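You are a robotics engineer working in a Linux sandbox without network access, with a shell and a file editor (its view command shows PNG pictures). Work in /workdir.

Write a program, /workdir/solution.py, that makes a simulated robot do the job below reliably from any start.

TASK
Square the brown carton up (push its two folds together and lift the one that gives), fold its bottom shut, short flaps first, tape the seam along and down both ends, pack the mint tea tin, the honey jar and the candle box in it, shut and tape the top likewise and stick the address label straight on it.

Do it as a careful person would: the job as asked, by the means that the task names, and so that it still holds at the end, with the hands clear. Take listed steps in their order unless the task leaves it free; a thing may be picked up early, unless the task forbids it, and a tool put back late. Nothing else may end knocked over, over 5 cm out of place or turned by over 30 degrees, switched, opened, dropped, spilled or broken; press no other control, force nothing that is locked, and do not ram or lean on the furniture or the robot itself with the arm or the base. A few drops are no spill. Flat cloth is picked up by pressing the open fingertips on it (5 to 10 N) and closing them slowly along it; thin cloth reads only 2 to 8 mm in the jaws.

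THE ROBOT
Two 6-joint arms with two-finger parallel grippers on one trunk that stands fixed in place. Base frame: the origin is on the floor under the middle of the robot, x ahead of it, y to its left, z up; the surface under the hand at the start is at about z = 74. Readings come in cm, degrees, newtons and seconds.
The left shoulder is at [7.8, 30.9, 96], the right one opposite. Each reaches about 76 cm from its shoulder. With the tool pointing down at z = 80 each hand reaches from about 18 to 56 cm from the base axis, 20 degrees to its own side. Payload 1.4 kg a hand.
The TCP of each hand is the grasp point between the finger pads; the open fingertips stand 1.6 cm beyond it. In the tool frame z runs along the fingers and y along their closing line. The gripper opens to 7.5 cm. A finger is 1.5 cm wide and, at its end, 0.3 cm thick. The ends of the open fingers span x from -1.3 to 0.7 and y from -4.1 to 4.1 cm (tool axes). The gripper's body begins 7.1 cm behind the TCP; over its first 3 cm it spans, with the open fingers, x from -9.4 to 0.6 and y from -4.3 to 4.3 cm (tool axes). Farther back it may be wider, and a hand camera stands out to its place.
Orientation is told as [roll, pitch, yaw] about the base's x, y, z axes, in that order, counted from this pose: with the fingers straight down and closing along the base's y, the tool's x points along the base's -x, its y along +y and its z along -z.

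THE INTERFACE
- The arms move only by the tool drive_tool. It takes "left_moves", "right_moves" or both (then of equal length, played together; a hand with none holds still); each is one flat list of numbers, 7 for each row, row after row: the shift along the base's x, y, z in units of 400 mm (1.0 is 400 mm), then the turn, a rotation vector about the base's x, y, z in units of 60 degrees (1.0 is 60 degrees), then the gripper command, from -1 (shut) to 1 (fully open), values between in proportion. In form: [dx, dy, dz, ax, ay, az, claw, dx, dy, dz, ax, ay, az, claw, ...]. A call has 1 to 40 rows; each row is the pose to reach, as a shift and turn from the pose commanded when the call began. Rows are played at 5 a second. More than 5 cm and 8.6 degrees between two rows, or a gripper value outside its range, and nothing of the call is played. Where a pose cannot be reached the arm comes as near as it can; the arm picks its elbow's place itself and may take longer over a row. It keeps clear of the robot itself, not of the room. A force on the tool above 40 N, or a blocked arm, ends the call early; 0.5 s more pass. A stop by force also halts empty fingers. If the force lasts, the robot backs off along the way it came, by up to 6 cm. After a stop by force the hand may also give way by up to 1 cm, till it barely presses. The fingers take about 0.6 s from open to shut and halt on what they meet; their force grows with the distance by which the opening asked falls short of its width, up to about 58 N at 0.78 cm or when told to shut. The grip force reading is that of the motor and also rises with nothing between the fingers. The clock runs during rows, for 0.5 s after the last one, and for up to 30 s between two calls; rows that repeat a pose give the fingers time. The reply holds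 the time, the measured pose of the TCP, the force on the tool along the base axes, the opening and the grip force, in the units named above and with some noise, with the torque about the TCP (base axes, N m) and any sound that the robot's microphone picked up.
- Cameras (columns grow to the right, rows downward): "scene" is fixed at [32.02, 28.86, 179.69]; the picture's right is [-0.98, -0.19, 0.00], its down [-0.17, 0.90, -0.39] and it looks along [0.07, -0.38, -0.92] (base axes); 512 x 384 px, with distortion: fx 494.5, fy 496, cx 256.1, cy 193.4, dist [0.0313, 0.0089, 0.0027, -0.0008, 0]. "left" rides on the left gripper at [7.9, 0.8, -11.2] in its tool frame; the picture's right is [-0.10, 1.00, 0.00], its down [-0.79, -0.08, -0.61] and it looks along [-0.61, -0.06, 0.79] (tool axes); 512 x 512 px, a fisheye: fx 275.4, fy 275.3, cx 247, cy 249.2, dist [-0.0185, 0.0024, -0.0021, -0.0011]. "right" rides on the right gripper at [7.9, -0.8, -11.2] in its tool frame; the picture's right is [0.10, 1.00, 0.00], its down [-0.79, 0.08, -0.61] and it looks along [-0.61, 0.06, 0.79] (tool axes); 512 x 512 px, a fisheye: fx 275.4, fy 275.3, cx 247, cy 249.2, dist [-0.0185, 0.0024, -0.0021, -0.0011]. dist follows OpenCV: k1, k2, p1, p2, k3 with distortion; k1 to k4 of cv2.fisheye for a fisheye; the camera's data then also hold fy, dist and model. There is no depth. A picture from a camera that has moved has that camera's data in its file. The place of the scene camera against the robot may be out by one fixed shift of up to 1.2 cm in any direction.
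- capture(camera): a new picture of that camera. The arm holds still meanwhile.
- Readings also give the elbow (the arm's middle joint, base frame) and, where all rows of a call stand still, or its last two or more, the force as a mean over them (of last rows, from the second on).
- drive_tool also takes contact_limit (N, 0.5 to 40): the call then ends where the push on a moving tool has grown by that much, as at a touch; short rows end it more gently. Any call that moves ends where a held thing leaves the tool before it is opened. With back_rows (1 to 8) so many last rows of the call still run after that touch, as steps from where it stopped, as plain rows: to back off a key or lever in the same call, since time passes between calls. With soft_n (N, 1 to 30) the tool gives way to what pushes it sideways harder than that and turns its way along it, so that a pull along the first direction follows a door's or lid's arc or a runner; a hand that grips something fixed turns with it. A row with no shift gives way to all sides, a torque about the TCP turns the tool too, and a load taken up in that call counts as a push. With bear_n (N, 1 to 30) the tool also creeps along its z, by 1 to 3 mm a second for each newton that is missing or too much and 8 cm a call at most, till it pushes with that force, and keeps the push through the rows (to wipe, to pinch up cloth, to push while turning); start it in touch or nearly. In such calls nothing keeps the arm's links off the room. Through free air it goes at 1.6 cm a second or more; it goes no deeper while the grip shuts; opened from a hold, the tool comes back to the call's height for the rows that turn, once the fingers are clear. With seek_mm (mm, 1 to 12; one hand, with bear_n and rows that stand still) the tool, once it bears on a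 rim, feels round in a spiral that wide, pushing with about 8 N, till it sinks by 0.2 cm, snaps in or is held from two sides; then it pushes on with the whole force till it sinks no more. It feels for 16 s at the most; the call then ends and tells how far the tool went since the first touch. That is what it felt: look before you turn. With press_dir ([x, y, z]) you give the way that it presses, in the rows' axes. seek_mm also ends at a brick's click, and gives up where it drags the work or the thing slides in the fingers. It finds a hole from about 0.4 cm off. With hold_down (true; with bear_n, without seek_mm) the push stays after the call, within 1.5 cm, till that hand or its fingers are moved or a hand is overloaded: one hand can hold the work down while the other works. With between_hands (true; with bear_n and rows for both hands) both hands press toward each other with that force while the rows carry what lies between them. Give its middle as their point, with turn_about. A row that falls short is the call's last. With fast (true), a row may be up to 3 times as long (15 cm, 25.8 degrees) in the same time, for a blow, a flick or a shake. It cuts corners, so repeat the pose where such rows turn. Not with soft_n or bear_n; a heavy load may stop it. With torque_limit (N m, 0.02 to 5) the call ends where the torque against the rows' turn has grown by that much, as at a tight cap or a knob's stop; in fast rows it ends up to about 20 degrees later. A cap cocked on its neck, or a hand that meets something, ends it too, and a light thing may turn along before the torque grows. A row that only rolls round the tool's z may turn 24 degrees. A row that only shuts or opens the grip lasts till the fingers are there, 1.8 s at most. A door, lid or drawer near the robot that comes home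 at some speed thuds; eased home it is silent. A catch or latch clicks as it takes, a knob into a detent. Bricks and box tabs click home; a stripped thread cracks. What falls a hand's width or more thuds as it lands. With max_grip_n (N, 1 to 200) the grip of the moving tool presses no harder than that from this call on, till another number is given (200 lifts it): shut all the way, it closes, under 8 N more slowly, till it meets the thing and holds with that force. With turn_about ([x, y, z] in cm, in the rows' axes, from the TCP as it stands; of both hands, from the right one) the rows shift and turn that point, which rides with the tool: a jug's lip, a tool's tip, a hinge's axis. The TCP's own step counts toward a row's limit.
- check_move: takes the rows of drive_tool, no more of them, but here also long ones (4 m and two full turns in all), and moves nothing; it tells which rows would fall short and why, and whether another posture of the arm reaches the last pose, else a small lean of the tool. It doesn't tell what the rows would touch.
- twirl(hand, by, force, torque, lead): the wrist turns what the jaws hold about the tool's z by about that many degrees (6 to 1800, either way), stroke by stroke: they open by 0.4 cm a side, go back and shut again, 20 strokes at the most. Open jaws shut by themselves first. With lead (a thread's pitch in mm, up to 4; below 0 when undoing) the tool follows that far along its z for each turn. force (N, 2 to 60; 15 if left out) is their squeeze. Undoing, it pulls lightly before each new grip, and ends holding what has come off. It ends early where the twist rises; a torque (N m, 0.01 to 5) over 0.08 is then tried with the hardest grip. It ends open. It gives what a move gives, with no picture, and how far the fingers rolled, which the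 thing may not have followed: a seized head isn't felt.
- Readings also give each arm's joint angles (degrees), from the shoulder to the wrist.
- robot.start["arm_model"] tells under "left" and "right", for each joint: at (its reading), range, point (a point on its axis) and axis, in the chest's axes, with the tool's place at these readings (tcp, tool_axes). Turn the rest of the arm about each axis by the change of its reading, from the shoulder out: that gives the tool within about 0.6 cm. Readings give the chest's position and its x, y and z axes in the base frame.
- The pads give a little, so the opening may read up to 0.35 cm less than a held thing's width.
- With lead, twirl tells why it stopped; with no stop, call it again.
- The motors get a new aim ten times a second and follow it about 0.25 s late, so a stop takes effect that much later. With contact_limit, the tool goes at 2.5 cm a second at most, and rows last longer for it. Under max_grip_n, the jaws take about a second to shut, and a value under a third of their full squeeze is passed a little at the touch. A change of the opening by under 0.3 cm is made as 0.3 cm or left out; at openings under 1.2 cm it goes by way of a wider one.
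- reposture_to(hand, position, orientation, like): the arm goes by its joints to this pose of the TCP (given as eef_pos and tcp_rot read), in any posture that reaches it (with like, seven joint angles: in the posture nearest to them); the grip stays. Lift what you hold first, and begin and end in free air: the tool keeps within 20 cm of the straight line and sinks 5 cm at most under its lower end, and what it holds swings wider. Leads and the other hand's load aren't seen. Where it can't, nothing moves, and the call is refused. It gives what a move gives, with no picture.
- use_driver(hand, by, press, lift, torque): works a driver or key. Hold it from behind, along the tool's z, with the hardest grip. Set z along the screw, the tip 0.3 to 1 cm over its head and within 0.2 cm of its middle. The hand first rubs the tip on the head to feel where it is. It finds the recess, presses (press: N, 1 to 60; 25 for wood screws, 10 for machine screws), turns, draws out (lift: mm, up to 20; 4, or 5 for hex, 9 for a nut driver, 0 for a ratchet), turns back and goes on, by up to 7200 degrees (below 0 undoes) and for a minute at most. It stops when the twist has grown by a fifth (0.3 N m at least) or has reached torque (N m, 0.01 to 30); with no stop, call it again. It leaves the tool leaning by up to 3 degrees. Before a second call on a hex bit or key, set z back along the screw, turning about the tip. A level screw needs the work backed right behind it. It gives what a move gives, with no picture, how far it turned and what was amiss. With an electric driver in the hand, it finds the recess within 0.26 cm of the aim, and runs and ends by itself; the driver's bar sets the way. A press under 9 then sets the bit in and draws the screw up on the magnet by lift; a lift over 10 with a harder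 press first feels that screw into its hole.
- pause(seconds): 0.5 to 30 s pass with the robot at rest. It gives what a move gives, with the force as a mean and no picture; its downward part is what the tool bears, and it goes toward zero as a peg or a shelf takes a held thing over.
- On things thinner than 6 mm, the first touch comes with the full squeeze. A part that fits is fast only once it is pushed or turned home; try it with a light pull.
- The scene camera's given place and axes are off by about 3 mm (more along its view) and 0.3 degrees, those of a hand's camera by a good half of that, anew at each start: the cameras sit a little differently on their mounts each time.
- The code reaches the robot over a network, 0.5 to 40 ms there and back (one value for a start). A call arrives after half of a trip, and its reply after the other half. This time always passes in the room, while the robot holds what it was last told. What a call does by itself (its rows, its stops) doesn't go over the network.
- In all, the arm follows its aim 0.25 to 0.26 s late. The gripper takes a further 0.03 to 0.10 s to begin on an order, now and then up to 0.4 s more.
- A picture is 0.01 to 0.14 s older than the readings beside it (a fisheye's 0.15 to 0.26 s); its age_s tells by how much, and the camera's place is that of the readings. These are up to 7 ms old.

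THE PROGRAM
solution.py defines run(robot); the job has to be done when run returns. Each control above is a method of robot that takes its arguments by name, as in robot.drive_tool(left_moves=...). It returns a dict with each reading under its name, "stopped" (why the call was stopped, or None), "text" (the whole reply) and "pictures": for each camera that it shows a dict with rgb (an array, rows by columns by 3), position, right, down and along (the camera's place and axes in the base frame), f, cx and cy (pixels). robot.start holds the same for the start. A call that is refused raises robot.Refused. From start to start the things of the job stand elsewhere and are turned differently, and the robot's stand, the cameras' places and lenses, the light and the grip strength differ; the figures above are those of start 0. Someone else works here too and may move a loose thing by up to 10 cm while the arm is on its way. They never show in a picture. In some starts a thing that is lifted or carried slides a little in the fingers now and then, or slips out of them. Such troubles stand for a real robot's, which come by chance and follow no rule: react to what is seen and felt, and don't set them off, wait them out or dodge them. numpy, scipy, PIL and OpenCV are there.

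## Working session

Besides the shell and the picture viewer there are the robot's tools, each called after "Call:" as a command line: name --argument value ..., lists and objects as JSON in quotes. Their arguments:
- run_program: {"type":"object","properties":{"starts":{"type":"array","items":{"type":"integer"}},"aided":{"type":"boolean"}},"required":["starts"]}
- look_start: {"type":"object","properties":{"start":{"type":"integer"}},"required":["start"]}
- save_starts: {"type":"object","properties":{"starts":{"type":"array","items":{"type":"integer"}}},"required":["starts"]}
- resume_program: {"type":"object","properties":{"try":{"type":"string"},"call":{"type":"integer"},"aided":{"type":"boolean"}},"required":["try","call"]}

Start 0 reads:
clock: 0.0
left_eef_pos: [27.99, 43.22, 96.94]
left_tcp_rot: [0.3, 1.1, 0.6]
left_force: [-0.2, -0.2, -0.5]
left_torque: [0.02, 0.02, 0.02]
left_finger_gap: 7.5
left_grasp_force: 0.1
left_joint angles: [-26.2, 5.9, 0.0, 101.0, 73.9, 90.8, -25.6]
left_elbow: [10.2, 32.1, 122.3]
right_eef_pos: [33.91, -24.45, 100.4]
right_tcp_rot: [0.1, 0.2, 0.2]
right_force: [-0.1, -1.1, -0.1]
right_torque: [-0.02, 0.0, 0.01]
right_finger_gap: 7.5
right_grasp_force: 0.1
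right_joint angles: [9.8, 12.7, 0.0, 85.0, 82.5, 89.9, 9.6]
right_elbow: [13.69, -28.7, 121.81]
chest position: [0.01, 0.02, 95.99]
chest axes: [[1.0, 0.0, 0.0], [0.0, 1.0, 0.0], [0.0, 0.0, 1.0]]
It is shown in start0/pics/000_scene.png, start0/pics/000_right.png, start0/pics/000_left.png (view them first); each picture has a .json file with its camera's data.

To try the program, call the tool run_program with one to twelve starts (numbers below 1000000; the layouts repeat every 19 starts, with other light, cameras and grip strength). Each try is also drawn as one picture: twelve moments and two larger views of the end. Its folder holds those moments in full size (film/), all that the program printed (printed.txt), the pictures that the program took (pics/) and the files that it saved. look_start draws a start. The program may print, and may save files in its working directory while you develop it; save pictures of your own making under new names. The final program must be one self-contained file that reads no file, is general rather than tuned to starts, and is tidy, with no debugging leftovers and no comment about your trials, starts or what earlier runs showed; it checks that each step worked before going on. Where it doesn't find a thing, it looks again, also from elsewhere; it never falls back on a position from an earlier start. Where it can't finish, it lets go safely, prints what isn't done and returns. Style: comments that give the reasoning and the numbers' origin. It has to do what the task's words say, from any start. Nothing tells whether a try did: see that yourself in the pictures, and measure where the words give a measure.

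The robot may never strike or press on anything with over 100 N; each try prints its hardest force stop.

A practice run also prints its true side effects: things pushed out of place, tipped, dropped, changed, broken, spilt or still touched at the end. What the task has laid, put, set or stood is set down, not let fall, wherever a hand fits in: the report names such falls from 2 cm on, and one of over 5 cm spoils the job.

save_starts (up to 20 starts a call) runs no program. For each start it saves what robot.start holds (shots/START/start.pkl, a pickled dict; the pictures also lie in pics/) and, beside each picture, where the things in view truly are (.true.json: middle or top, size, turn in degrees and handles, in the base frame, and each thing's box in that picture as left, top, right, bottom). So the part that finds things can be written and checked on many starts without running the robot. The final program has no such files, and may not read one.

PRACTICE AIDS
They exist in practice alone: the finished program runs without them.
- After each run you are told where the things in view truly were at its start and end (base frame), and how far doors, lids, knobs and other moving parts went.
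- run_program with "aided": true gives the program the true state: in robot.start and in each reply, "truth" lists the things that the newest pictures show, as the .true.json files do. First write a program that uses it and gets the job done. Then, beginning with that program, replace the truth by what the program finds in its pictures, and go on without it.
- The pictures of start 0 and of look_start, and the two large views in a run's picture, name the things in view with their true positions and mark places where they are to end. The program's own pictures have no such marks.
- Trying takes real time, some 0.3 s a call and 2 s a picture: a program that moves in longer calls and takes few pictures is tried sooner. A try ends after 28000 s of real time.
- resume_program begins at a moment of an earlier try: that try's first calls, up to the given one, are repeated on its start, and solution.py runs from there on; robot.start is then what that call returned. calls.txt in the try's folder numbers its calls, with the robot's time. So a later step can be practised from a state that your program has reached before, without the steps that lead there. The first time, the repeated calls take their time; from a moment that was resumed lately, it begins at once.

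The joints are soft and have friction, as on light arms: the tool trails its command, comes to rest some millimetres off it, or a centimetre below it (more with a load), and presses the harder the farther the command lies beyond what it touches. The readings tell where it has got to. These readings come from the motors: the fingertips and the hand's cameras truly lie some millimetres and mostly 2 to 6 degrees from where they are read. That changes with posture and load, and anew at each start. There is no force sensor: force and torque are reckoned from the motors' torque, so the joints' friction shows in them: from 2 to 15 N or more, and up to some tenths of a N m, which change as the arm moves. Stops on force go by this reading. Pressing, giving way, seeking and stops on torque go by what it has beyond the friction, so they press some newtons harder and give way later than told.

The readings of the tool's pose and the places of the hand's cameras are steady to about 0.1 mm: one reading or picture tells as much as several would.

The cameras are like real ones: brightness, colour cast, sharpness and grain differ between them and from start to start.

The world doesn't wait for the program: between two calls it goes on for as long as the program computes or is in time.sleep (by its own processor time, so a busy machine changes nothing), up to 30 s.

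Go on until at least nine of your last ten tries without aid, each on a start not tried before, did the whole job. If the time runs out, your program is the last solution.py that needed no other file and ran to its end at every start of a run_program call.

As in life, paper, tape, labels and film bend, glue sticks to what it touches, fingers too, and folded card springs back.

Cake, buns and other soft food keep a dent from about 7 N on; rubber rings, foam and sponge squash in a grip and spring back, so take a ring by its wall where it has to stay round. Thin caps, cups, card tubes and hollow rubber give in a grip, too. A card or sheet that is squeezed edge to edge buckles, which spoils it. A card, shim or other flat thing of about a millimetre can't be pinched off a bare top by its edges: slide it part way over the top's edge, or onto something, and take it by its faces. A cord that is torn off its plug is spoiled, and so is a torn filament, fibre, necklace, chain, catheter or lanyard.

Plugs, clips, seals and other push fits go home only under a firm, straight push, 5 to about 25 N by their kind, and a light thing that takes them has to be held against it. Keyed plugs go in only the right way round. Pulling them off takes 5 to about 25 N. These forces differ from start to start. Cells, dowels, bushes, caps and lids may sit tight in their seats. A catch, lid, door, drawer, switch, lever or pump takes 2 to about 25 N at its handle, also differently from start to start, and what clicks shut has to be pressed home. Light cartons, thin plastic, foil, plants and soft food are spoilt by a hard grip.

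```bash
cd /workdir; ls -laR . | head -50; cat start0/pics/*.json; nproc; free -g; python3 -V
```

```text
.:
total 16
drwxr-xr-x  4 agent agent 4096 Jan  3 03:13 .
drwxr-xr-x 22 root  root  4096 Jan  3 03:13 ..
drwxr-xr-x  2 agent agent 4096 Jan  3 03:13 pics
drwxr-xr-x  3 agent agent 4096 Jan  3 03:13 start0

./pics:
total 8
drwxr-xr-x 2 agent agent 4096 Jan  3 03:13 .
drwxr-xr-x 4 agent agent 4096 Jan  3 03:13 ..

./start0:
total 12
drwxr-xr-x 3 agent agent 4096 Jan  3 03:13 .
drwxr-xr-x 4 agent agent 4096 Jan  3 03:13 ..
drwxr-xr-x 2 agent agent 4096 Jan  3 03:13 pics

./start0/pics:
total 1000
drwxr-xr-x 2 agent agent   4096 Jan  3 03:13 .
drwxr-xr-x 3 agent agent   4096 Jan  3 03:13 ..
-rw-r--r-- 1 agent agent    274 Jan  1  1970 000_left.json
-rw-r--r-- 1 agent agent 339330 Jan  1  1970 000_left.png
-rw-r--r-- 1 agent agent    274 Jan  1  1970 000_right.json
-rw-r--r-- 1 agent agent 343777 Jan  1  1970 000_right.png
-rw-r--r-- 1 agent agent    273 Jan  1  1970 000_scene.json
-rw-r--r-- 1 agent agent 317043 Jan  1  1970 000_scene.png
{"position": [20.11, 43.79, 108.36], "right": [0.0874, 0.9962, 0.0051], "down": [0.7991, -0.0731, 0.5967], "along": [0.5948, -0.048, -0.8025], "f": 275.4, "cx": 247.0, "cy": 249.2, "fy": 275.3, "dist": [-0.0185, 0.0024, -0.0021, -0.0011], "model": "fisheye", "age_s": 0.237}{"position": [26.03, -25.2, 111.49], "right": [-0.1008, 0.9949, 0.0035], "down": [0.7885, 0.0777, 0.6101], "along": [0.6067, 0.0643, -0.7923], "f": 275.4, "cx": 247.0, "cy": 249.2, "fy": 275.3, "dist": [-0.0185, 0.0024, -0.0021, -0.0011], "model": "fisheye", "age_s": 0.202}{"position": [32.02, 28.86, 179.69], "right": [-0.9824, -0.187, 0.0], "down": [-0.1721, 0.9044, -0.3905], "along": [0.073, -0.3836, -0.9206], "f": 494.5, "cx": 256.1, "cy": 193.4, "fy": 496.0, "dist":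 [0.0313, 0.0089, 0.0027, -0.0008, 0], "model": "radial", "age_s": 0.045}2
               total        used        free      shared  buff/cache   available
Mem:               3           0           3           0           0           3
Swap:              0           0           0
Python 3.13.15
```

View /workdir/start0/pics/000_scene.png

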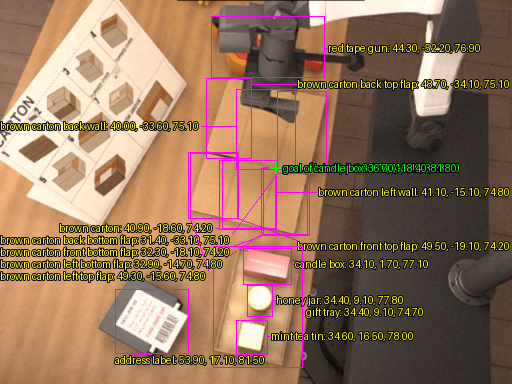

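View /workdir/start0/pics/000_right.png

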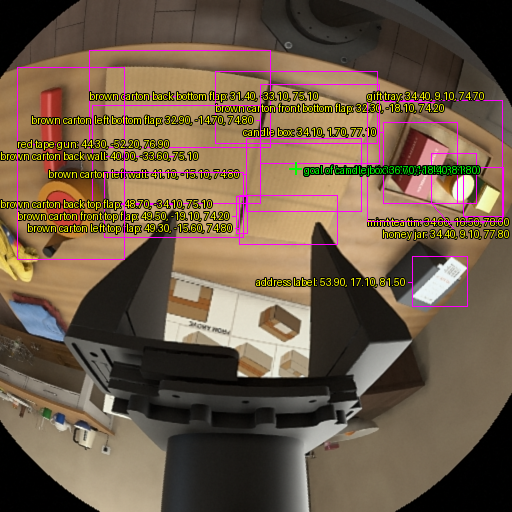

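View /workdir/start0/pics/000_left.png

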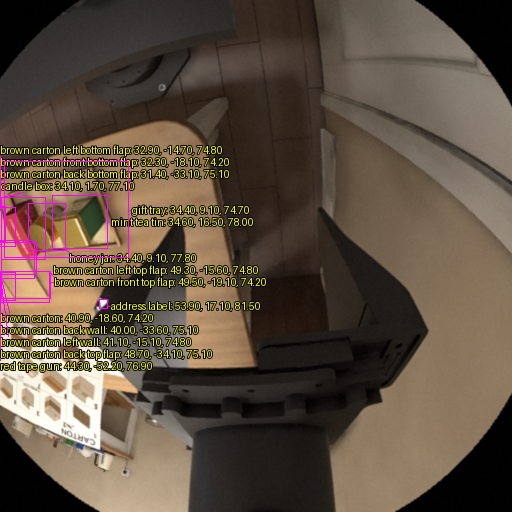

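Call:
save_starts --starts '[0,1,2,3,4,5,6,7,8,9,10,11,12,13,14,15,16,17,18]'

```text
shots/0: start.pkl, pics/000_scene.true.json, pics/000_right.true.json, pics/000_left.true.json
shots/1: start.pkl, pics/000_scene.true.json, pics/000_right.true.json, pics/000_left.true.json
shots/2: start.pkl, pics/000_scene.true.json, pics/000_right.true.json, pics/000_left.true.json
shots/3: start.pkl, pics/000_scene.true.json, pics/000_right.true.json, pics/000_left.true.json
shots/4: start.pkl, pics/000_scene.true.json, pics/000_right.true.json, pics/000_left.true.json
shots/5: start.pkl, pics/000_scene.true.json, pics/000_right.true.json, pics/000_left.true.json
shots/6: start.pkl, pics/000_scene.true.json, pics/000_right.true.json, pics/000_left.true.json
shots/7: start.pkl, pics/000_scene.true.json, pics/000_right.true.json, pics/000_left.true.json
shots/8: start.pkl, pics/000_scene.true.json, pics/000_right.true.json, pics/000_left.true.json
shots/9: start.pkl, pics/000_scene.true.json, pics/000_right.true.json, pics/000_left.true.json
shots/10: start.pkl, pics/000_scene.true.json, pics/000_right.true.json, pics/000_left.true.json
shots/11: start.pkl, pics/000_scene.true.json, pics/000_right.true.json, pics/000_left.true.json
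shots/12: start.pkl, pics/000_scene.true.json, pics/000_right.true.json, pics/000_left.true.json
shots/13: start.pkl, pics/000_scene.true.json, pics/000_right.true.json, pics/000_left.true.json
shots/14: start.pkl, pics/000_scene.true.json, pics/000_right.true.json, pics/000_left.true.json
shots/15: start.pkl, pics/000_scene.true.json, pics/000_right.true.json, pics/000_left.true.json
shots/16: start.pkl, pics/000_scene.true.json, pics/000_right.true.json, pics/000_left.true.json
shots/17: start.pkl, pics/000_scene.true.json, pics/000_right.true.json, pics/000_left.true.json
shots/18: start.pkl, pics/000_scene.true.json, pics/000_right.true.json, pics/000_left.true.json
```

```bash
cd /workdir; ls shots/0 shots/0/pics; python3 -m json.tool shots/0/pics/000_scene.true.json | tr -d ' \n' | sed 's/},{/},\n{/g'; echo; python3 -c "
import pickle
s=pickle.load(open('shots/0/start.pkl','rb'))
for k,v in s.items():
    if k!='pictures': print(k,':',v)
for k,v in s['pictures'].items(): print(k,{a:(b if a!='rgb' else b.shape) for a,b in v.items()})
"; pip list 2>/dev/null
```

```text
shots/0:
pics
start.pkl

shots/0/pics:
000_left.json
000_left.png
000_left.true.json
000_right.json
000_right.png
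000_right.true.json
000_scene.json
000_scene.png
000_scene.true.json
{"time_s":0.0,"things":[{"name":"browncarton","centre":[40.9,-18.6,74.2],"size":[22.0,9.6,0.4],"yaw":-93.0,"tilt":0,"foot_top_z":[74.0,74.3],"box":[219,160,276,229]},
{"name":"mintteatin","centre":[34.6,16.5,78.0],"size":[5.0,5.0,6.8],"yaw":-92.0,"tilt":0,"foot_top_z":[74.6,81.4],"box":[236,320,267,354]},
{"name":"browncartoninside","top":[36.7,-18.4,81.8],"size":[20.8,13.8],"yaw":-93.0},
{"name":"honeyjar","centre":[34.4,9.1,77.8],"size":[5.0,5.0,6.4],"yaw":-92.0,"tilt":0,"foot_top_z":[74.6,81.0],"box":[247,285,272,316]},
{"name":"candlebox","centre":[34.1,1.7,77.1],"size":[9.0,4.6,5.0],"yaw":-2.0,"tilt":0,"foot_top_z":[74.6,79.6],"box":[243,248,291,284]},
{"name":"addresslabel","centre":[53.9,17.1,81.5],"size":[7.6,11.4,0.0],"yaw":-107.0,"tilt":0,"foot_top_z":[81.4,81.6],"box":[115,289,188,353]},
{"name":"browncartonbackbottomflap","centre":[31.4,-33.1,75.1],"handles":[[28.2,-36.5,75.1]],"moves":"turns","axis":[-0.06,-1.0,0.0],"pivot":[35.2,-33.3,75.1],"now":0.0,"shut_open":[90.0,0.0],"box":[277,91,326,173]},
{"name":"browncartonfrontbottomflap","centre":[32.3,-18.1,74.2],"handles":[[29.5,-14.4,74.2]],"moves":"turns","axis":[0.06,1.0,0.0],"pivot":[36.1,-18.4,74.2],"now":0.0,"shut_open":[90.0,0.0],"box":[263,167,309,235]},
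{"name":"browncartonleftbottomflap","centre":[32.9,-14.7,74.8],"handles":[[29.7,-16.9,74.9]],"moves":"turns","axis":[-0.06,-1.0,0.03],"pivot":[36.7,-14.9,74.8],"now":0.0,"shut_open":[90.0,0.0],"box":[261,168,307,234]},
{"name":"browncartonbackwall","centre":[40.0,-33.6,75.1],"moves":"turns","axis":[-1.0,0.06,0.0],"pivot":[39.4,-44.6,74.9],"now":178.0,"shut_open":[90.0,0.0],"box":[236,89,295,169]},
{"name":"browncartonleftwall","centre":[41.1,-15.1,74.8],"moves":"turns","axis":[-1.0,0.06,0.0],"pivot":[40.7,-22.6,74.9],"now":2.0,"shut_open":[90.0,0.0],"box":[222,160,275,228]},
{"name":"browncartonbacktopflap","centre":[48.7,-34.1,75.1],"handles":[[51.6,-34.2,75.1]],"moves":"turns","axis":[0.06,1.0,0.0],"pivot":[44.8,-33.9,75.1],"now":0.0,"shut_open":[90.0,0.0],"box":[206,78,251,158]},
{"name":"browncartonfronttopflap","centre":[49.5,-19.1,74.2],"handles":[[52.5,-19.3,74.2]],"moves":"turns","axis":[-0.06,-1.0,0.0],"pivot":[45.7,-18.9,74.2],"now":0.0,"shut_open":[90.0,0.0],"box":[188,152,237,218]},
{"name":"browncartonlefttopflap","centre":[49.3,-15.6,74.8],"handles":[[52.3,-15.7,74.8]],"moves":"turns","axis":[0.06,1.0,-0.03],"pivot":[45.5,-15.4,74.8],"now":0.0,"shut_open":[90.0,0.0],"box":[190,153,238,218]},
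{"name":"redtapegun","centre":[44.3,-52.2,76.9],"size":[30.7,12.5,5.8],"yaw":-7.0,"tilt":0,"foot_top_z":[74.0,79.8],"handles":[[34.8,-52.8,76.9]],"box":[211,16,324,77]},
{"name":"gifttray","centre":[34.4,9.1,74.7],"size":[22.0,14.0,1.4],"yaw":-92.0,"tilt":0,"foot_top_z":[74.0,75.4],"box":[213,246,302,367]}]}
stopped : None
text : clock: 0.0
left_eef_pos: [27.99, 43.22, 96.94]
left_tcp_rot: [0.3, 1.1, 0.6]
left_force: [-0.2, -0.2, -0.5]
left_torque: [0.02, 0.02, 0.02]
left_finger_gap: 7.5
left_grasp_force: 0.1
left_joint angles: [-26.2, 5.9, 0.0, 101.0, 73.9, 90.8, -25.6]
left_elbow: [10.2, 32.1, 122.3]
right_eef_pos: [33.91, -24.45, 100.4]
right_tcp_rot: [0.1, 0.2, 0.2]
right_force: [-0.1, -1.1, -0.1]
right_torque: [-0.02, 0.0, 0.01]
right_finger_gap: 7.5
right_grasp_force: 0.1
right_joint angles: [9.8, 12.7, 0.0, 85.0, 82.5, 89.9, 9.6]
right_elbow: [13.69, -28.7, 121.81]
chest position: [0.01, 0.02, 95.99]
chest axes: [[1.0, 0.0, 0.0], [0.0, 1.0, 0.0], [0.0, 0.0, 1.0]]
clock : 0.0
left_eef_pos : [27.99, 43.22, 96.94]
left_tcp_rot : [0.3, 1.1, 0.6]
left_force : [-0.2, -0.2, -0.5]
left_torque : [0.02, 0.02, 0.02]
left_finger_gap : 7.5
left_grasp_force : 0.1
left_joint angles : [-26.2, 5.9, 0.0, 101.0, 73.9, 90.8, -25.6]
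left_elbow : [10.2, 32.1, 122.3]
right_eef_pos : [33.91, -24.45, 100.4]
right_tcp_rot : [0.1, 0.2, 0.2]
right_force : [-0.1, -1.1, -0.1]
right_torque : [-0.02, 0.0, 0.01]
right_finger_gap : 7.5
right_grasp_force : 0.1
right_joint angles : [9.8, 12.7, 0.0, 85.0, 82.5, 89.9, 9.6]
right_elbow : [13.69, -28.7, 121.81]
chest position : [0.01, 0.02, 95.99]
chest axes : [[1.0, 0.0, 0.0], [0.0, 1.0, 0.0], [0.0, 0.0, 1.0]]
arm_model : {'left': {'at': [-26.25, 5.86, 0.0, 101.03, 73.93, 90.77, -25.65], 'range': [[-148.0, 173.0], [-88.0, 118.0], [0.0, 0.0], [2.0, 175.0], [-88.0, 88.0], [2.0, 178.0], [-118.0, 118.0]], 'point': [[6.0, 30.0, -4.09], [7.79, 30.88, 0.0], [7.79, 30.88, 0.0], [10.21, 32.07, 26.26], [32.8, 43.21, 24.88], [36.25, 44.91, 17.43], [32.64, 43.19, 13.96]], 'axis': [[0.0, 0.0, -1.0], [-0.4422, 0.8969, 0.0], [0.0, 0.0, 0.0], [-0.4422, 0.8969, 0.0], [-0.4422, 0.8969, 0.0], [0.8968, 0.4422, -0.0143], [0.0188, -0.0057, 0.9998]], 'slides': [False, False, False, False, False, False, False], 'tcp': [28.0, 43.22, 0.94], 'tool_axes': [[-0.9998, -0.0104, 0.0187], [-0.0103, 0.9999, 0.0059], [-0.0188, 0.0057, -0.9998]]}, 'right': {'at': [9.75, 12.65, 0.0, 85.03, 82.46, 89.86, 9.57], 'range': [[-148.0, 173.0], [-88.0, 118.0], [0.0, 0.0], [2.0, 175.0], [-88.0, 88.0], [2.0, 178.0], [-118.0, 118.0]], 'point': [[6.0, -30.0, -4.09], [7.97, -29.66, 0.0], [7.97, -29.66, 0.0], [13.67, -28.68, 25.76], [38.39, -24.43, 28.43], [42.26, -23.77, 21.02], [38.36, -24.43, 17.5]], 'axis': [[0.0, 0.0, 1.0], [-0.1694, 0.9855, 0.0], [0.0, 0.0, 0.0], [-0.1694, 0.9855, 0.0], [-0.1694, 0.9855, 0.0], [-0.9855, -0.1694, 0.0025], [-0.0029, 0.002, -1.0]], 'slides': [False, False, False, False, False, False, False], 'tcp': [33.92, -24.42, 4.41], 'tool_axes': [[-1.0, -0.0032, 0.0029], [-0.0032, 1.0, 0.002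], [-0.0029, 0.002, -1.0]]}}
scene {'position': array([ 32.02,  28.86, 179.69]), 'right': array([-0.9824, -0.187 ,  0.    ]), 'down': array([-0.1721,  0.9044, -0.3905]), 'along': array([ 0.073 , -0.3836, -0.9206]), 'f': 494.5, 'cx': 256.1, 'cy': 193.4, 'fy': 496.0, 'dist': array([ 0.0313,  0.0089,  0.0027, -0.0008,  0.    ]), 'model': 'radial', 'age_s': 0.045, 'rgb': (384, 512, 3)}
right {'position': array([ 26.03, -25.2 , 111.49]), 'right': array([-0.1008,  0.9949,  0.0035]), 'down': array([0.7885, 0.0777, 0.6101]), 'along': array([ 0.6067,  0.0643, -0.7923]), 'f': 275.4, 'cx': 247.0, 'cy': 249.2, 'fy': 275.3, 'dist': array([-0.0185,  0.0024, -0.0021, -0.0011]), 'model': 'fisheye', 'age_s': 0.202, 'rgb': (512, 512, 3)}
left {'position': array([ 20.11,  43.79, 108.36]), 'right': array([0.0874, 0.9962, 0.0051]), 'down': array([ 0.7991, -0.0731,  0.5967]), 'along': array([ 0.5948, -0.048 , -0.8025]), 'f': 275.4, 'cx': 247.0, 'cy': 249.2, 'fy': 275.3, 'dist': array([-0.0185,  0.0024, -0.0021, -0.0011]), 'model': 'fisheye', 'age_s': 0.237, 'rgb': (512, 512, 3)}
```

```bash
cd /workdir; mkdir -p v; python3 -c "
from PIL import Image
im=Image.open('shots/0/pics/000_scene.png'); im.resize((1536,1152),Image.LANCZOS).save('v/a.png')
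im=Image.open('shots/0/pics/000_right.png'); im.resize((1280,1280),Image.LANCZOS).save('v/b.png')
"
```

```text
(no output)
```

View /workdir/v/a.png

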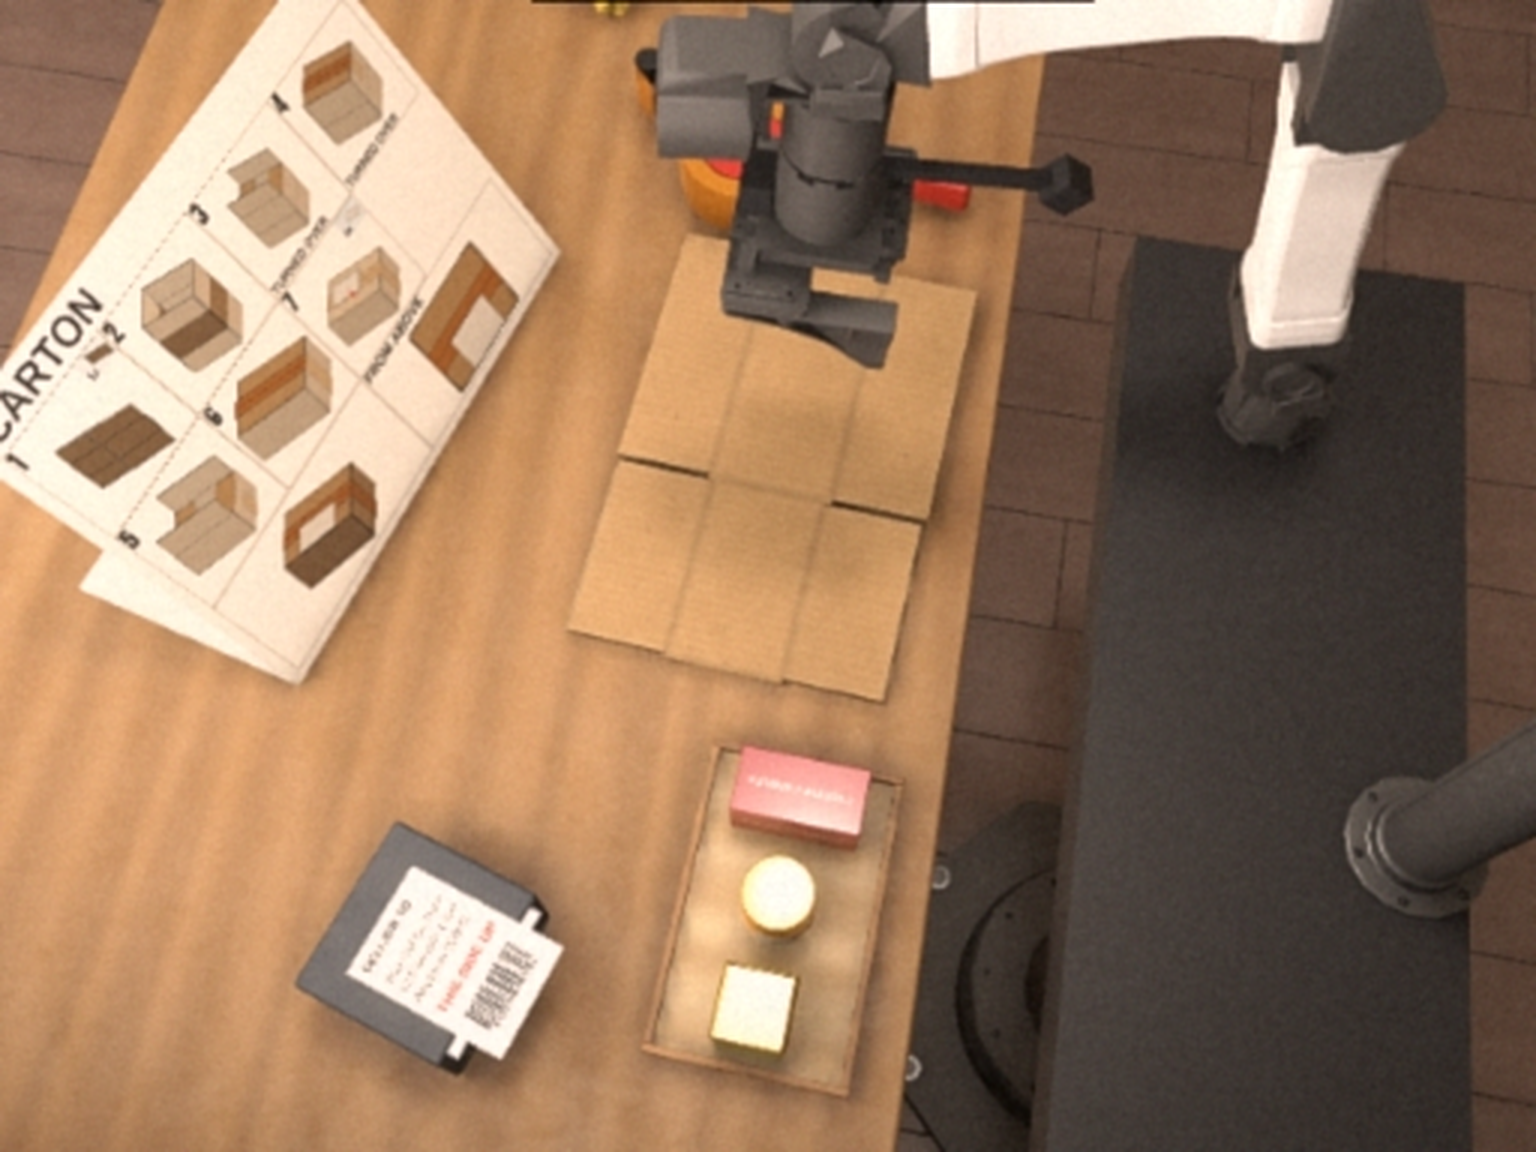

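View /workdir/v/b.png

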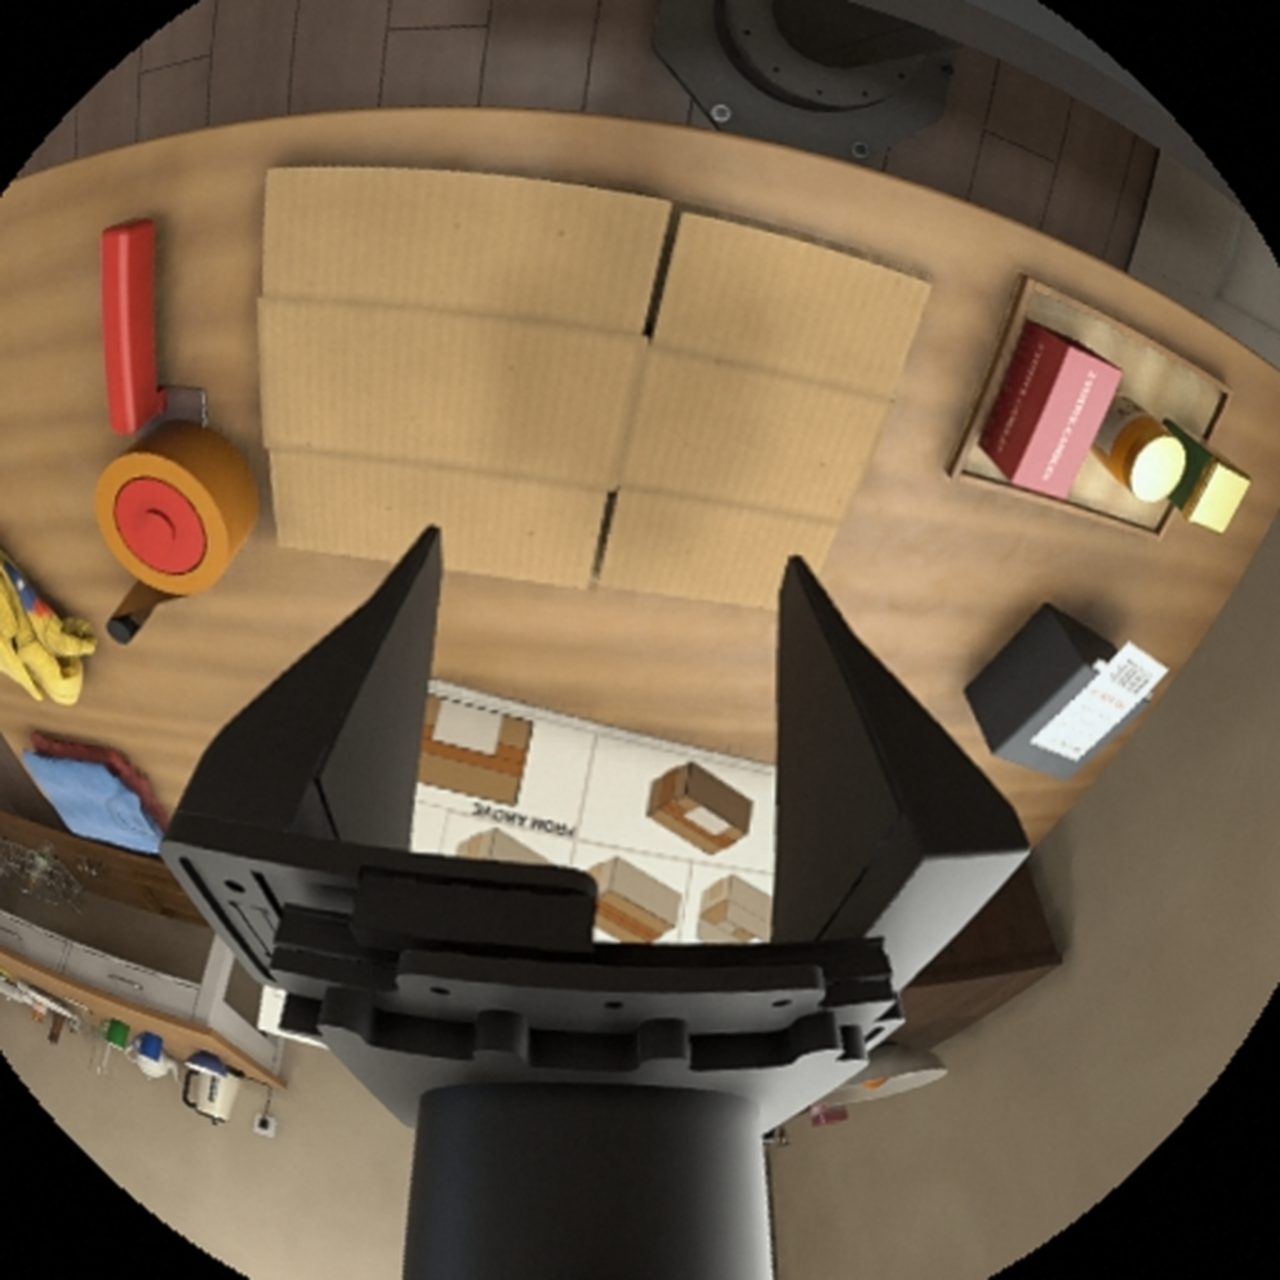

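```bash
cd /workdir; python3 -c "
from PIL import Image, ImageDraw
for part,(a,b) in enumerate([(0,9),(9,19)]):
    W=Image.new('RGB',(512*3,384*(3 if part==0 else 4)))
    for k,i in enumerate(range(a,b)):
        im=Image.open(f'shots/{i}/pics/000_scene.png').convert('RGB'); ImageDraw.Draw(im).text((5,5),str(i),fill=(0,255,0),font_size=24)
        W.paste(im,(512*(k%3),384*(k//3)))
    W.save(f'v/all{part}.png')
"
python3 - <<'E'
import json,pickle,numpy as np
for i in range(19):
    th={}
    for c in ['scene','right','left']:
        for t in json.load(open(f'/workdir/shots/{i}/pics/000_{c}.true.json'))['things']:
            th[t['name']]=t
    s=pickle.load(open(f'/workdir/shots/{i}/start.pkl','rb'))
    print('==',i,s['left_eef_pos'],s['right_eef_pos'],s['chest position'],s['pictures']['scene']['position'],s['pictures']['scene']['along'])
    for n,t in th.items():
        if 'moves' in t: continue
        print('   ',n,t.get('centre',t.get('top')),t['size'],t['yaw'],t.get('foot_top_z'),t.get('handles',''))
E
```

```text
== 0 [27.99, 43.22, 96.94] [33.91, -24.45, 100.4] [0.01, 0.02, 95.99] [ 32.02  28.86 179.69] [ 0.073  -0.3836 -0.9206]
    brown carton [40.9, -18.6, 74.2] [22.0, 9.6, 0.4] -93.0 [74.0, 74.3] 
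    mint tea tin [34.6, 16.5, 78.0] [5.0, 5.0, 6.8] -92.0 [74.6, 81.4] 
    brown carton inside [36.7, -18.4, 81.8] [20.8, 13.8] -93.0 None 
    honey jar [34.4, 9.1, 77.8] [5.0, 5.0, 6.4] -92.0 [74.6, 81.0] 
    candle box [34.1, 1.7, 77.1] [9.0, 4.6, 5.0] -2.0 [74.6, 79.6] 
    address label [53.9, 17.1, 81.5] [7.6, 11.4, 0.0] -107.0 [81.4, 81.6] 
    red tape gun [44.3, -52.2, 76.9] [30.7, 12.5, 5.8] -7.0 [74.0, 79.8] [[34.8, -52.8, 76.9]]
    gift tray [34.4, 9.1, 74.7] [22.0, 14.0, 1.4] -92.0 [74.0, 75.4] 
== 1 [25.73, 8.54, 101.71] [34.89, -25.66, 97.16] [-0.01, -0.01, 96.0] [ 14.71 -12.94 174.36] [ 0.1884  0.0146 -0.982 ]
    mint tea tin [26.2, 20.3, 78.0] [5.0, 5.0, 6.8] -75.0 [74.6, 81.4] 
    brown carton inside [29.2, -16.3, 81.8] [20.8, 13.8] -116.0 None 
    honey jar [28.1, 13.2, 77.8] [5.0, 5.0, 6.4] -75.0 [74.6, 81.0] 
    candle box [30.0, 6.0, 77.1] [9.0, 4.6, 5.0] 15.0 [74.6, 79.6] 
    address label [45.9, 7.9, 81.5] [7.6, 11.4, 0.0] -99.0 [81.4, 81.6] 
    gift tray [28.1, 13.2, 74.7] [22.0, 14.0, 1.4] -75.0 [74.0, 75.4] 
    label feeder [48.5, 7.6, 77.7] [12.0, 11.8, 7.5] -99.0 [74.0, 81.5] 
    leaflet [67.0, -26.2, 87.3] [42.0, 19.3, 26.5] -100.0 [74.0, 100.5] 
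== 2 [31.42, 11.21, 97.11] [30.21, -13.42, 97.05] [0.01, 0.02, 95.99] [ -1.99  -5.96 203.62] [ 0.2693  0.0119 -0.963 ]
    brown carton [33.2, -12.8, 74.2] [22.0, 9.6, 0.4] -94.0 [74.0, 74.3] 
    mint tea tin [28.1, 5.7, 78.0] [5.0, 5.0, 6.8] 95.0 [74.6, 81.4] 
    brown carton inside [29.0, -12.5, 81.8] [20.8, 13.8] -94.0 None 
    honey jar [27.5, 13.1, 77.8] [5.0, 5.0, 6.4] 95.0 [74.6, 81.0] 
    candle box [26.8, 20.5, 77.1] [9.0, 4.6, 5.0] -175.0 [74.6, 79.6] 
    address label [42.4, 10.8, 81.5] [7.6, 11.4, 0.0] -73.0 [81.4, 81.6] 
    gift tray [27.5, 13.1, 74.7] [22.0, 14.0, 1.4] 95.0 [74.0, 75.4] 
    label feeder [44.9, 11.6, 77.7] [12.0, 11.8, 7.5] -73.0 [74.0, 81.5] 
== 3 [31.08, 12.52, 97.08] [35.52, -24.11, 97.09] [-0.01, 0.01, 96.01] [ 17.63 -72.98 143.13] [ 0.2913  0.6189 -0.7295]
    brown carton [37.5, -16.0, 74.2] [22.0, 9.6, 0.4] -90.0 [74.0, 74.3] 
    mint tea tin [31.1, 2.7, 78.0] [5.0, 5.0, 6.8] 95.0 [74.6, 81.4] 
    brown carton inside [33.3, -16.0, 81.8] [20.8, 13.8] -90.0 None 
    honey jar [30.4, 10.1, 77.8] [5.0, 5.0, 6.4] 95.0 [74.6, 81.0] 
    candle box [29.7, 17.5, 77.1] [9.0, 4.6, 5.0] -175.0 [74.6, 79.6] 
    address label [49.4, 12.0, 81.5] [7.6, 11.4, 0.0] -90.0 [81.4, 81.6] 
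    gift tray [30.4, 10.1, 74.7] [22.0, 14.0, 1.4] 95.0 [74.0, 75.4] 
== 4 [28.95, 41.99, 97.1] [27.97, -18.22, 100.85] [-0.01, -0.01, 96.0] [ 24.05  25.29 179.95] [ 0.1439 -0.3776 -0.9147]
    brown carton [39.3, -21.0, 74.2] [22.0, 9.6, 0.4] -99.0 [74.0, 74.3] 
    mint tea tin [34.9, 15.4, 78.0] [5.0, 5.0, 6.8] -81.0 [74.6, 81.4] 
    brown carton inside [35.1, -20.4, 81.8] [20.8, 13.8] -99.0 None 
    honey jar [36.0, 8.1, 77.8] [5.0, 5.0, 6.4] -81.0 [74.6, 81.0] 
    candle box [37.1, 0.8, 77.1] [9.0, 4.6, 5.0] 9.0 [74.6, 79.6] 
    address label [54.2, 9.6, 81.5] [7.6, 11.4, 0.0] -85.0 [81.4, 81.6] 
    gift tray [36.0, 8.1, 74.7] [22.0, 14.0, 1.4] -81.0 [74.0, 75.4] 
== 5 [24.85, 48.28, 102.11] [26.39, -6.01, 97.03] [0.0, -0.0, 96.01] [ 23.7  -24.6  178.17] [ 0.194   0.1852 -0.9634]
    brown carton [43.8, -11.3, 74.2] [22.0, 9.6, 0.4] -76.0 [74.0, 74.3] 
    mint tea tin [36.4, 19.0, 78.0] [5.0, 5.0, 6.8] 79.0 [74.6, 81.4] 
    brown carton inside [39.8, -12.3, 81.8] [20.8, 13.8] -76.0 None 
    honey jar [37.8, 26.3, 77.8] [5.0, 5.0, 6.4] 79.0 [74.6, 81.0] 
    candle box [39.2, 33.6, 77.1] [9.0, 4.6, 5.0] 169.0 [74.6, 79.6] 
    address label [54.4, 15.8, 81.5] [7.6, 11.4, 0.0] -74.0 [81.4, 81.6] 
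    gift tray [37.8, 26.3, 74.7] [22.0, 14.0, 1.4] 79.0 [74.0, 75.4] 
    label feeder [56.9, 16.5, 77.7] [12.0, 11.8, 7.5] -74.0 [74.0, 81.5] 
== 6 [26.65, 6.16, 99.32] [35.52, -22.3, 97.18] [-0.0, -0.01, 96.0] [ 26.73  16.25 173.01] [ 0.1376 -0.3075 -0.9416]
    mint tea tin [35.4, 23.8, 78.0] [5.0, 5.0, 6.8] -97.0 [74.6, 81.4] 
    brown carton inside [45.4, -23.2, 81.8] [20.8, 13.8] -91.0 None 
    honey jar [34.5, 16.4, 77.8] [5.0, 5.0, 6.4] -97.0 [74.6, 81.0] 
    candle box [33.5, 9.1, 77.1] [9.0, 4.6, 5.0] -7.0 [74.6, 79.6] 
    address label [48.7, 3.5, 81.5] [7.6, 11.4, 0.0] -83.0 [81.4, 81.6] 
    gift tray [34.5, 16.4, 74.7] [22.0, 14.0, 1.4] -97.0 [74.0, 75.4] 
    label feeder [51.3, 3.8, 77.7] [12.0, 11.8, 7.5] -83.0 [74.0, 81.5] 
    leaflet [76.8, -26.5, 87.3] [42.0, 19.3, 26.5] -93.0 [74.0, 100.5] 
== 7 [26.27, 7.55, 97.06] [29.63, -15.09, 102.09] [0.01, -0.01, 96.01] [ 12.24 -81.77 141.64] [ 0.2091  0.6997 -0.6831]
    brown carton [29.7, -19.0, 74.2] [22.0, 9.6, 0.4] -93.0 [74.0, 74.3] 
    mint tea tin [31.7, 10.4, 78.0] [5.0, 5.0, 6.8] 114.0 [74.6, 81.4] 
    brown carton inside [25.5, -18.7, 81.8] [20.8, 13.8] -93.0 None 
    honey jar [28.8, 17.1, 77.8] [5.0, 5.0, 6.4] 114.0 [74.6, 81.0] 
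    candle box [25.8, 23.9, 77.1] [9.0, 4.6, 5.0] -156.0 [74.6, 79.6] 
    address label [44.7, 3.8, 81.5] [7.6, 11.4, 0.0] -92.0 [81.4, 81.6] 
    gift tray [28.8, 17.1, 74.7] [22.0, 14.0, 1.4] 114.0 [74.0, 75.4] 
    label feeder [47.2, 3.7, 77.7] [12.0, 11.8, 7.5] -92.0 [74.0, 81.5] 
== 8 [26.53, 6.33, 97.19] [28.74, -16.7, 101.59] [-0.02, -0.0, 96.0] [-13.08  41.45 188.23] [ 0.4018 -0.4529 -0.7959]
    mint tea tin [26.8, 19.5, 78.0] [5.0, 5.0, 6.8] -85.0 [74.6, 81.4] 
    brown carton inside [30.8, -17.6, 81.8] [20.8, 13.8] -119.0 None 
    honey jar [27.4, 12.1, 77.8] [5.0, 5.0, 6.4] -85.0 [74.6, 81.0] 
    candle box [28.1, 4.8, 77.1] [9.0, 4.6, 5.0] 5.0 [74.6, 79.6] 
    address label [43.6, 6.5, 81.5] [7.6, 11.4, 0.0] -94.0 [81.4, 81.6] 
    gift tray [27.4, 12.1, 74.7] [22.0, 14.0, 1.4] -85.0 [74.0, 75.4] 
    label feeder [46.2, 6.4, 77.7] [12.0, 11.8, 7.5] -94.0 [74.0, 81.5] 
    leaflet [65.5, -7.0, 87.3] [42.0, 19.3, 26.5] -90.0 [74.0, 100.5] 
== 9 [29.52, 41.29, 96.78] [33.22, -21.19, 97.06] [-0.02, 0.01, 96.0] [-17.82  45.13 156.15] [ 0.4416 -0.5719 -0.6913]
    brown carton [34.6, -24.7, 74.2] [22.0, 9.6, 0.4] -117.0 [74.0, 74.3] 
    mint tea tin [27.6, 5.9, 78.0] [5.0, 5.0, 6.8] 96.0 [74.6, 81.4] 
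    brown carton inside [30.9, -22.8, 81.8] [20.8, 13.8] -117.0 None 
    honey jar [26.8, 13.2, 77.8] [5.0, 5.0, 6.4] 96.0 [74.6, 81.0] 
    candle box [26.0, 20.6, 77.1] [9.0, 4.6, 5.0] -174.0 [74.6, 79.6] 
    address label [44.8, 10.1, 81.5] [7.6, 11.4, 0.0] -92.0 [81.4, 81.6] 
    leaflet [62.2, -22.2, 87.3] [42.0, 19.3, 26.5] -92.0 [74.0, 100.5] 
    gift tray [26.8, 13.2, 74.7] [22.0, 14.0, 1.4] 96.0 [74.0, 75.4] 
== 10 [29.02, 42.0, 97.1] [33.38, -20.84, 97.07] [0.01, 0.01, 95.99] [  0.74  -8.07 215.9 ] [ 0.2738  0.0503 -0.9605]
    brown carton [44.2, -20.5, 74.2] [22.0, 9.6, 0.4] -89.0 [74.0, 74.3] 
    mint tea tin [30.5, 5.9, 78.0] [5.0, 5.0, 6.8] 1.0 [74.6, 81.4] 
    brown carton inside [40.0, -20.6, 81.8] [20.8, 13.8] -89.0 None 
    honey jar [37.9, 6.1, 77.8] [5.0, 5.0, 6.4] 1.0 [74.6, 81.0] 
    candle box [45.3, 6.2, 77.1] [9.0, 4.6, 5.0] 91.0 [74.6, 79.6] 
    address label [55.4, 10.3, 81.5] [7.6, 11.4, 0.0] -78.0 [81.4, 81.6] 
    gift tray [37.9, 6.1, 74.7] [22.0, 14.0, 1.4] 1.0 [74.0, 75.4] 
    red tape gun [43.2, -54.5, 76.9] [30.7, 12.5, 5.8] 18.0 [74.0, 79.8] [[34.8, -59.0, 76.9]]
== 11 [33.59, 20.57, 97.04] [26.54, -4.91, 97.12] [-0.01, 0.02, 96.0] [ -6.89  25.42 202.85] [ 0.3295 -0.2298 -0.9157]
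    brown carton [33.3, -10.8, 74.2] [22.0, 9.6, 0.4] -102.0 [74.0, 74.3] 
    mint tea tin [26.4, 31.3, 78.0] [5.0, 5.0, 6.8] -98.0 [74.6, 81.4] 
    brown carton inside [29.2, -9.9, 81.8] [20.8, 13.8] -102.0 None 
    honey jar [25.4, 24.0, 77.8] [5.0, 5.0, 6.4] -98.0 [74.6, 81.0] 
    candle box [24.5, 16.6, 77.1] [9.0, 4.6, 5.0] -8.0 [74.6, 79.6] 
    address label [41.7, 19.3, 81.5] [7.6, 11.4, 0.0] -65.0 [81.4, 81.6] 
    label feeder [44.1, 20.4, 77.7] [12.0, 11.8, 7.5] -65.0 [74.0, 81.5] 
    gift tray [25.4, 24.0, 74.7] [22.0, 14.0, 1.4] -98.0 [74.0, 75.4] 
== 12 [30.91, 24.82, 96.99] [26.57, -7.54, 101.15] [0.0, 0.0, 95.99] [ 6.0000e-02 -6.0000e-01  2.0529e+02] [ 0.319   0.0136 -0.9476]
    brown carton [35.8, -4.8, 74.2] [22.0, 9.6, 0.4] -92.0 [74.0, 74.3] 
    mint tea tin [32.3, 28.3, 78.0] [5.0, 5.0, 6.8] -75.0 [74.6, 81.4] 
    brown carton inside [31.6, -4.6, 81.8] [20.8, 13.8] -92.0 None 
    honey jar [34.3, 21.2, 77.8] [5.0, 5.0, 6.4] -75.0 [74.6, 81.0] 
    candle box [36.2, 14.1, 77.1] [9.0, 4.6, 5.0] 15.0 [74.6, 79.6] 
    address label [49.5, 25.7, 81.5] [7.6, 11.4, 0.0] -84.0 [81.4, 81.6] 
    gift tray [34.3, 21.2, 74.7] [22.0, 14.0, 1.4] -75.0 [74.0, 75.4] 
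    label feeder [52.1, 26.0, 77.7] [12.0, 11.8, 7.5] -84.0 [74.0, 81.5] 
== 13 [29.81, 14.96, 101.57] [30.82, -11.82, 97.07] [0.01, 0.01, 96.0] [ 22.43 -36.22 173.47] [ 0.2151  0.1952 -0.9569]
    brown carton [39.9, -14.6, 74.2] [22.0, 9.6, 0.4] -107.0 [74.0, 74.3] 
    mint tea tin [30.8, 22.9, 78.0] [5.0, 5.0, 6.8] -64.0 [74.6, 81.4] 
    brown carton inside [35.9, -13.3, 81.8] [20.8, 13.8] -107.0 None 
    honey jar [34.1, 16.3, 77.8] [5.0, 5.0, 6.4] -64.0 [74.6, 81.0] 
    candle box [37.3, 9.6, 77.1] [9.0, 4.6, 5.0] 26.0 [74.6, 79.6] 
    address label [50.8, 13.4, 81.5] [7.6, 11.4, 0.0] -85.0 [81.4, 81.6] 
    gift tray [34.1, 16.3, 74.7] [22.0, 14.0, 1.4] -64.0 [74.0, 75.4] 
    label feeder [53.4, 13.6, 77.7] [12.0, 11.8, 7.5] -85.0 [74.0, 81.5] 
== 14 [29.5, 40.82, 96.75] [27.46, -18.86, 102.86] [-0.0, -0.01, 96.01] [-10.1    6.33 218.43] [ 0.3346 -0.137  -0.9323]
    brown carton [27.3, -21.2, 74.2] [22.0, 9.6, 0.4] -84.0 [74.0, 74.3] 
    mint tea tin [27.8, 3.5, 78.0] [5.0, 5.0, 6.8] 82.0 [74.6, 81.4] 
    brown carton inside [23.1, -21.7, 81.8] [20.8, 13.8] -84.0 None 
    honey jar [28.8, 10.8, 77.8] [5.0, 5.0, 6.4] 82.0 [74.6, 81.0] 
    candle box [29.9, 18.2, 77.1] [9.0, 4.6, 5.0] 172.0 [74.6, 79.6] 
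    address label [44.9, 10.5, 81.5] [7.6, 11.4, 0.0] -87.0 [81.4, 81.6] 
    gift tray [28.8, 10.8, 74.7] [22.0, 14.0, 1.4] 82.0 [74.0, 75.4] 
    label feeder [47.5, 10.7, 77.7] [12.0, 11.8, 7.5] -87.0 [74.0, 81.5] 
== 15 [28.85, 42.56, 97.02] [34.13, -27.31, 97.16] [0.01, 0.01, 96.01] [ -9.53 -95.69 165.78] [ 0.4116  0.6334 -0.6553]
    brown carton [41.7, -20.1, 74.2] [22.0, 9.6, 0.4] -90.0 [74.0, 74.3] 
    mint tea tin [37.3, 1.5, 78.0] [5.0, 5.0, 6.8] 86.0 [74.6, 81.4] 
    brown carton inside [37.5, -20.1, 81.8] [20.8, 13.8] -90.0 None 
    honey jar [37.8, 8.8, 77.8] [5.0, 5.0, 6.4] 86.0 [74.6, 81.0] 
    candle box [38.2, 16.2, 77.1] [9.0, 4.6, 5.0] 176.0 [74.6, 79.6] 
    address label [55.2, 7.8, 81.5] [7.6, 11.4, 0.0] -115.0 [81.4, 81.6] 
== 16 [30.68, 12.57, 97.1] [31.29, -10.96, 97.1] [0.0, -0.01, 96.0] [ 13.45 -68.05 143.09] [ 0.1975  0.6583 -0.7264]
    brown carton [32.5, -11.0, 74.2] [22.0, 9.6, 0.4] -90.0 [74.0, 74.3] 
    mint tea tin [26.5, 24.4, 78.0] [5.0, 5.0, 6.8] -90.0 [74.6, 81.4] 
    brown carton inside [28.3, -11.0, 81.8] [20.8, 13.8] -90.0 None 
    honey jar [26.5, 17.0, 77.8] [5.0, 5.0, 6.4] -90.0 [74.6, 81.0] 
    candle box [26.5, 9.6, 77.1] [9.0, 4.6, 5.0] 0.0 [74.6, 79.6] 
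    address label [44.4, 17.0, 81.5] [7.6, 11.4, 0.0] -90.0 [81.4, 81.6] 
    gift tray [26.5, 17.0, 74.7] [22.0, 14.0, 1.4] -90.0 [74.0, 75.4] 
    label feeder [47.0, 17.0, 77.7] [12.0, 11.8, 7.5] -90.0 [74.0, 81.5] 
== 17 [27.96, 43.86, 96.75] [29.48, -15.44, 99.11] [0.0, -0.0, 95.99] [ 23.53 -25.71 179.47] [ 0.2793  0.0904 -0.9559]
    brown carton [49.4, -17.7, 74.2] [22.0, 9.6, 0.4] -72.0 [74.0, 74.3] 
    mint tea tin [50.4, 8.8, 78.0] [5.0, 5.0, 6.8] 177.0 [74.6, 81.4] 
    brown carton inside [45.4, -19.1, 81.8] [20.8, 13.8] -72.0 None 
    honey jar [43.0, 9.2, 77.8] [5.0, 5.0, 6.4] 177.0 [74.6, 81.0] 
    candle box [35.6, 9.6, 77.1] [9.0, 4.6, 5.0] -93.0 [74.6, 79.6] 
    address label [61.5, 13.9, 81.5] [7.6, 11.4, 0.0] -84.0 [81.4, 81.6] 
    gift tray [43.0, 9.2, 74.7] [22.0, 14.0, 1.4] 177.0 [74.0, 75.4] 
== 18 [24.88, 47.79, 96.93] [31.69, -9.42, 97.66] [0.01, -0.02, 95.99] [ -1.39 -20.59 208.56] [ 0.3107  0.1123 -0.9438]
    brown carton [40.7, -8.1, 74.2] [22.0, 9.6, 0.4] -85.0 [74.0, 74.3] 
    mint tea tin [31.5, 24.4, 78.0] [5.0, 5.0, 6.8] -90.0 [74.6, 81.4] 
    brown carton inside [36.5, -8.5, 81.8] [20.8, 13.8] -85.0 None 
    honey jar [31.5, 17.0, 77.8] [5.0, 5.0, 6.4] -90.0 [74.6, 81.0] 
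    candle box [31.5, 9.6, 77.1] [9.0, 4.6, 5.0] 0.0 [74.6, 79.6] 
    address label [49.4, 17.0, 81.5] [7.6, 11.4, 0.0] -90.0 [81.4, 81.6] 
    gift tray [31.5, 17.0, 74.7] [22.0, 14.0, 1.4] -90.0 [74.0, 75.4] 
    leaflet [69.0, -15.0, 87.3] [42.0, 19.3, 26.5] -90.0 [74.0, 100.5] 
```

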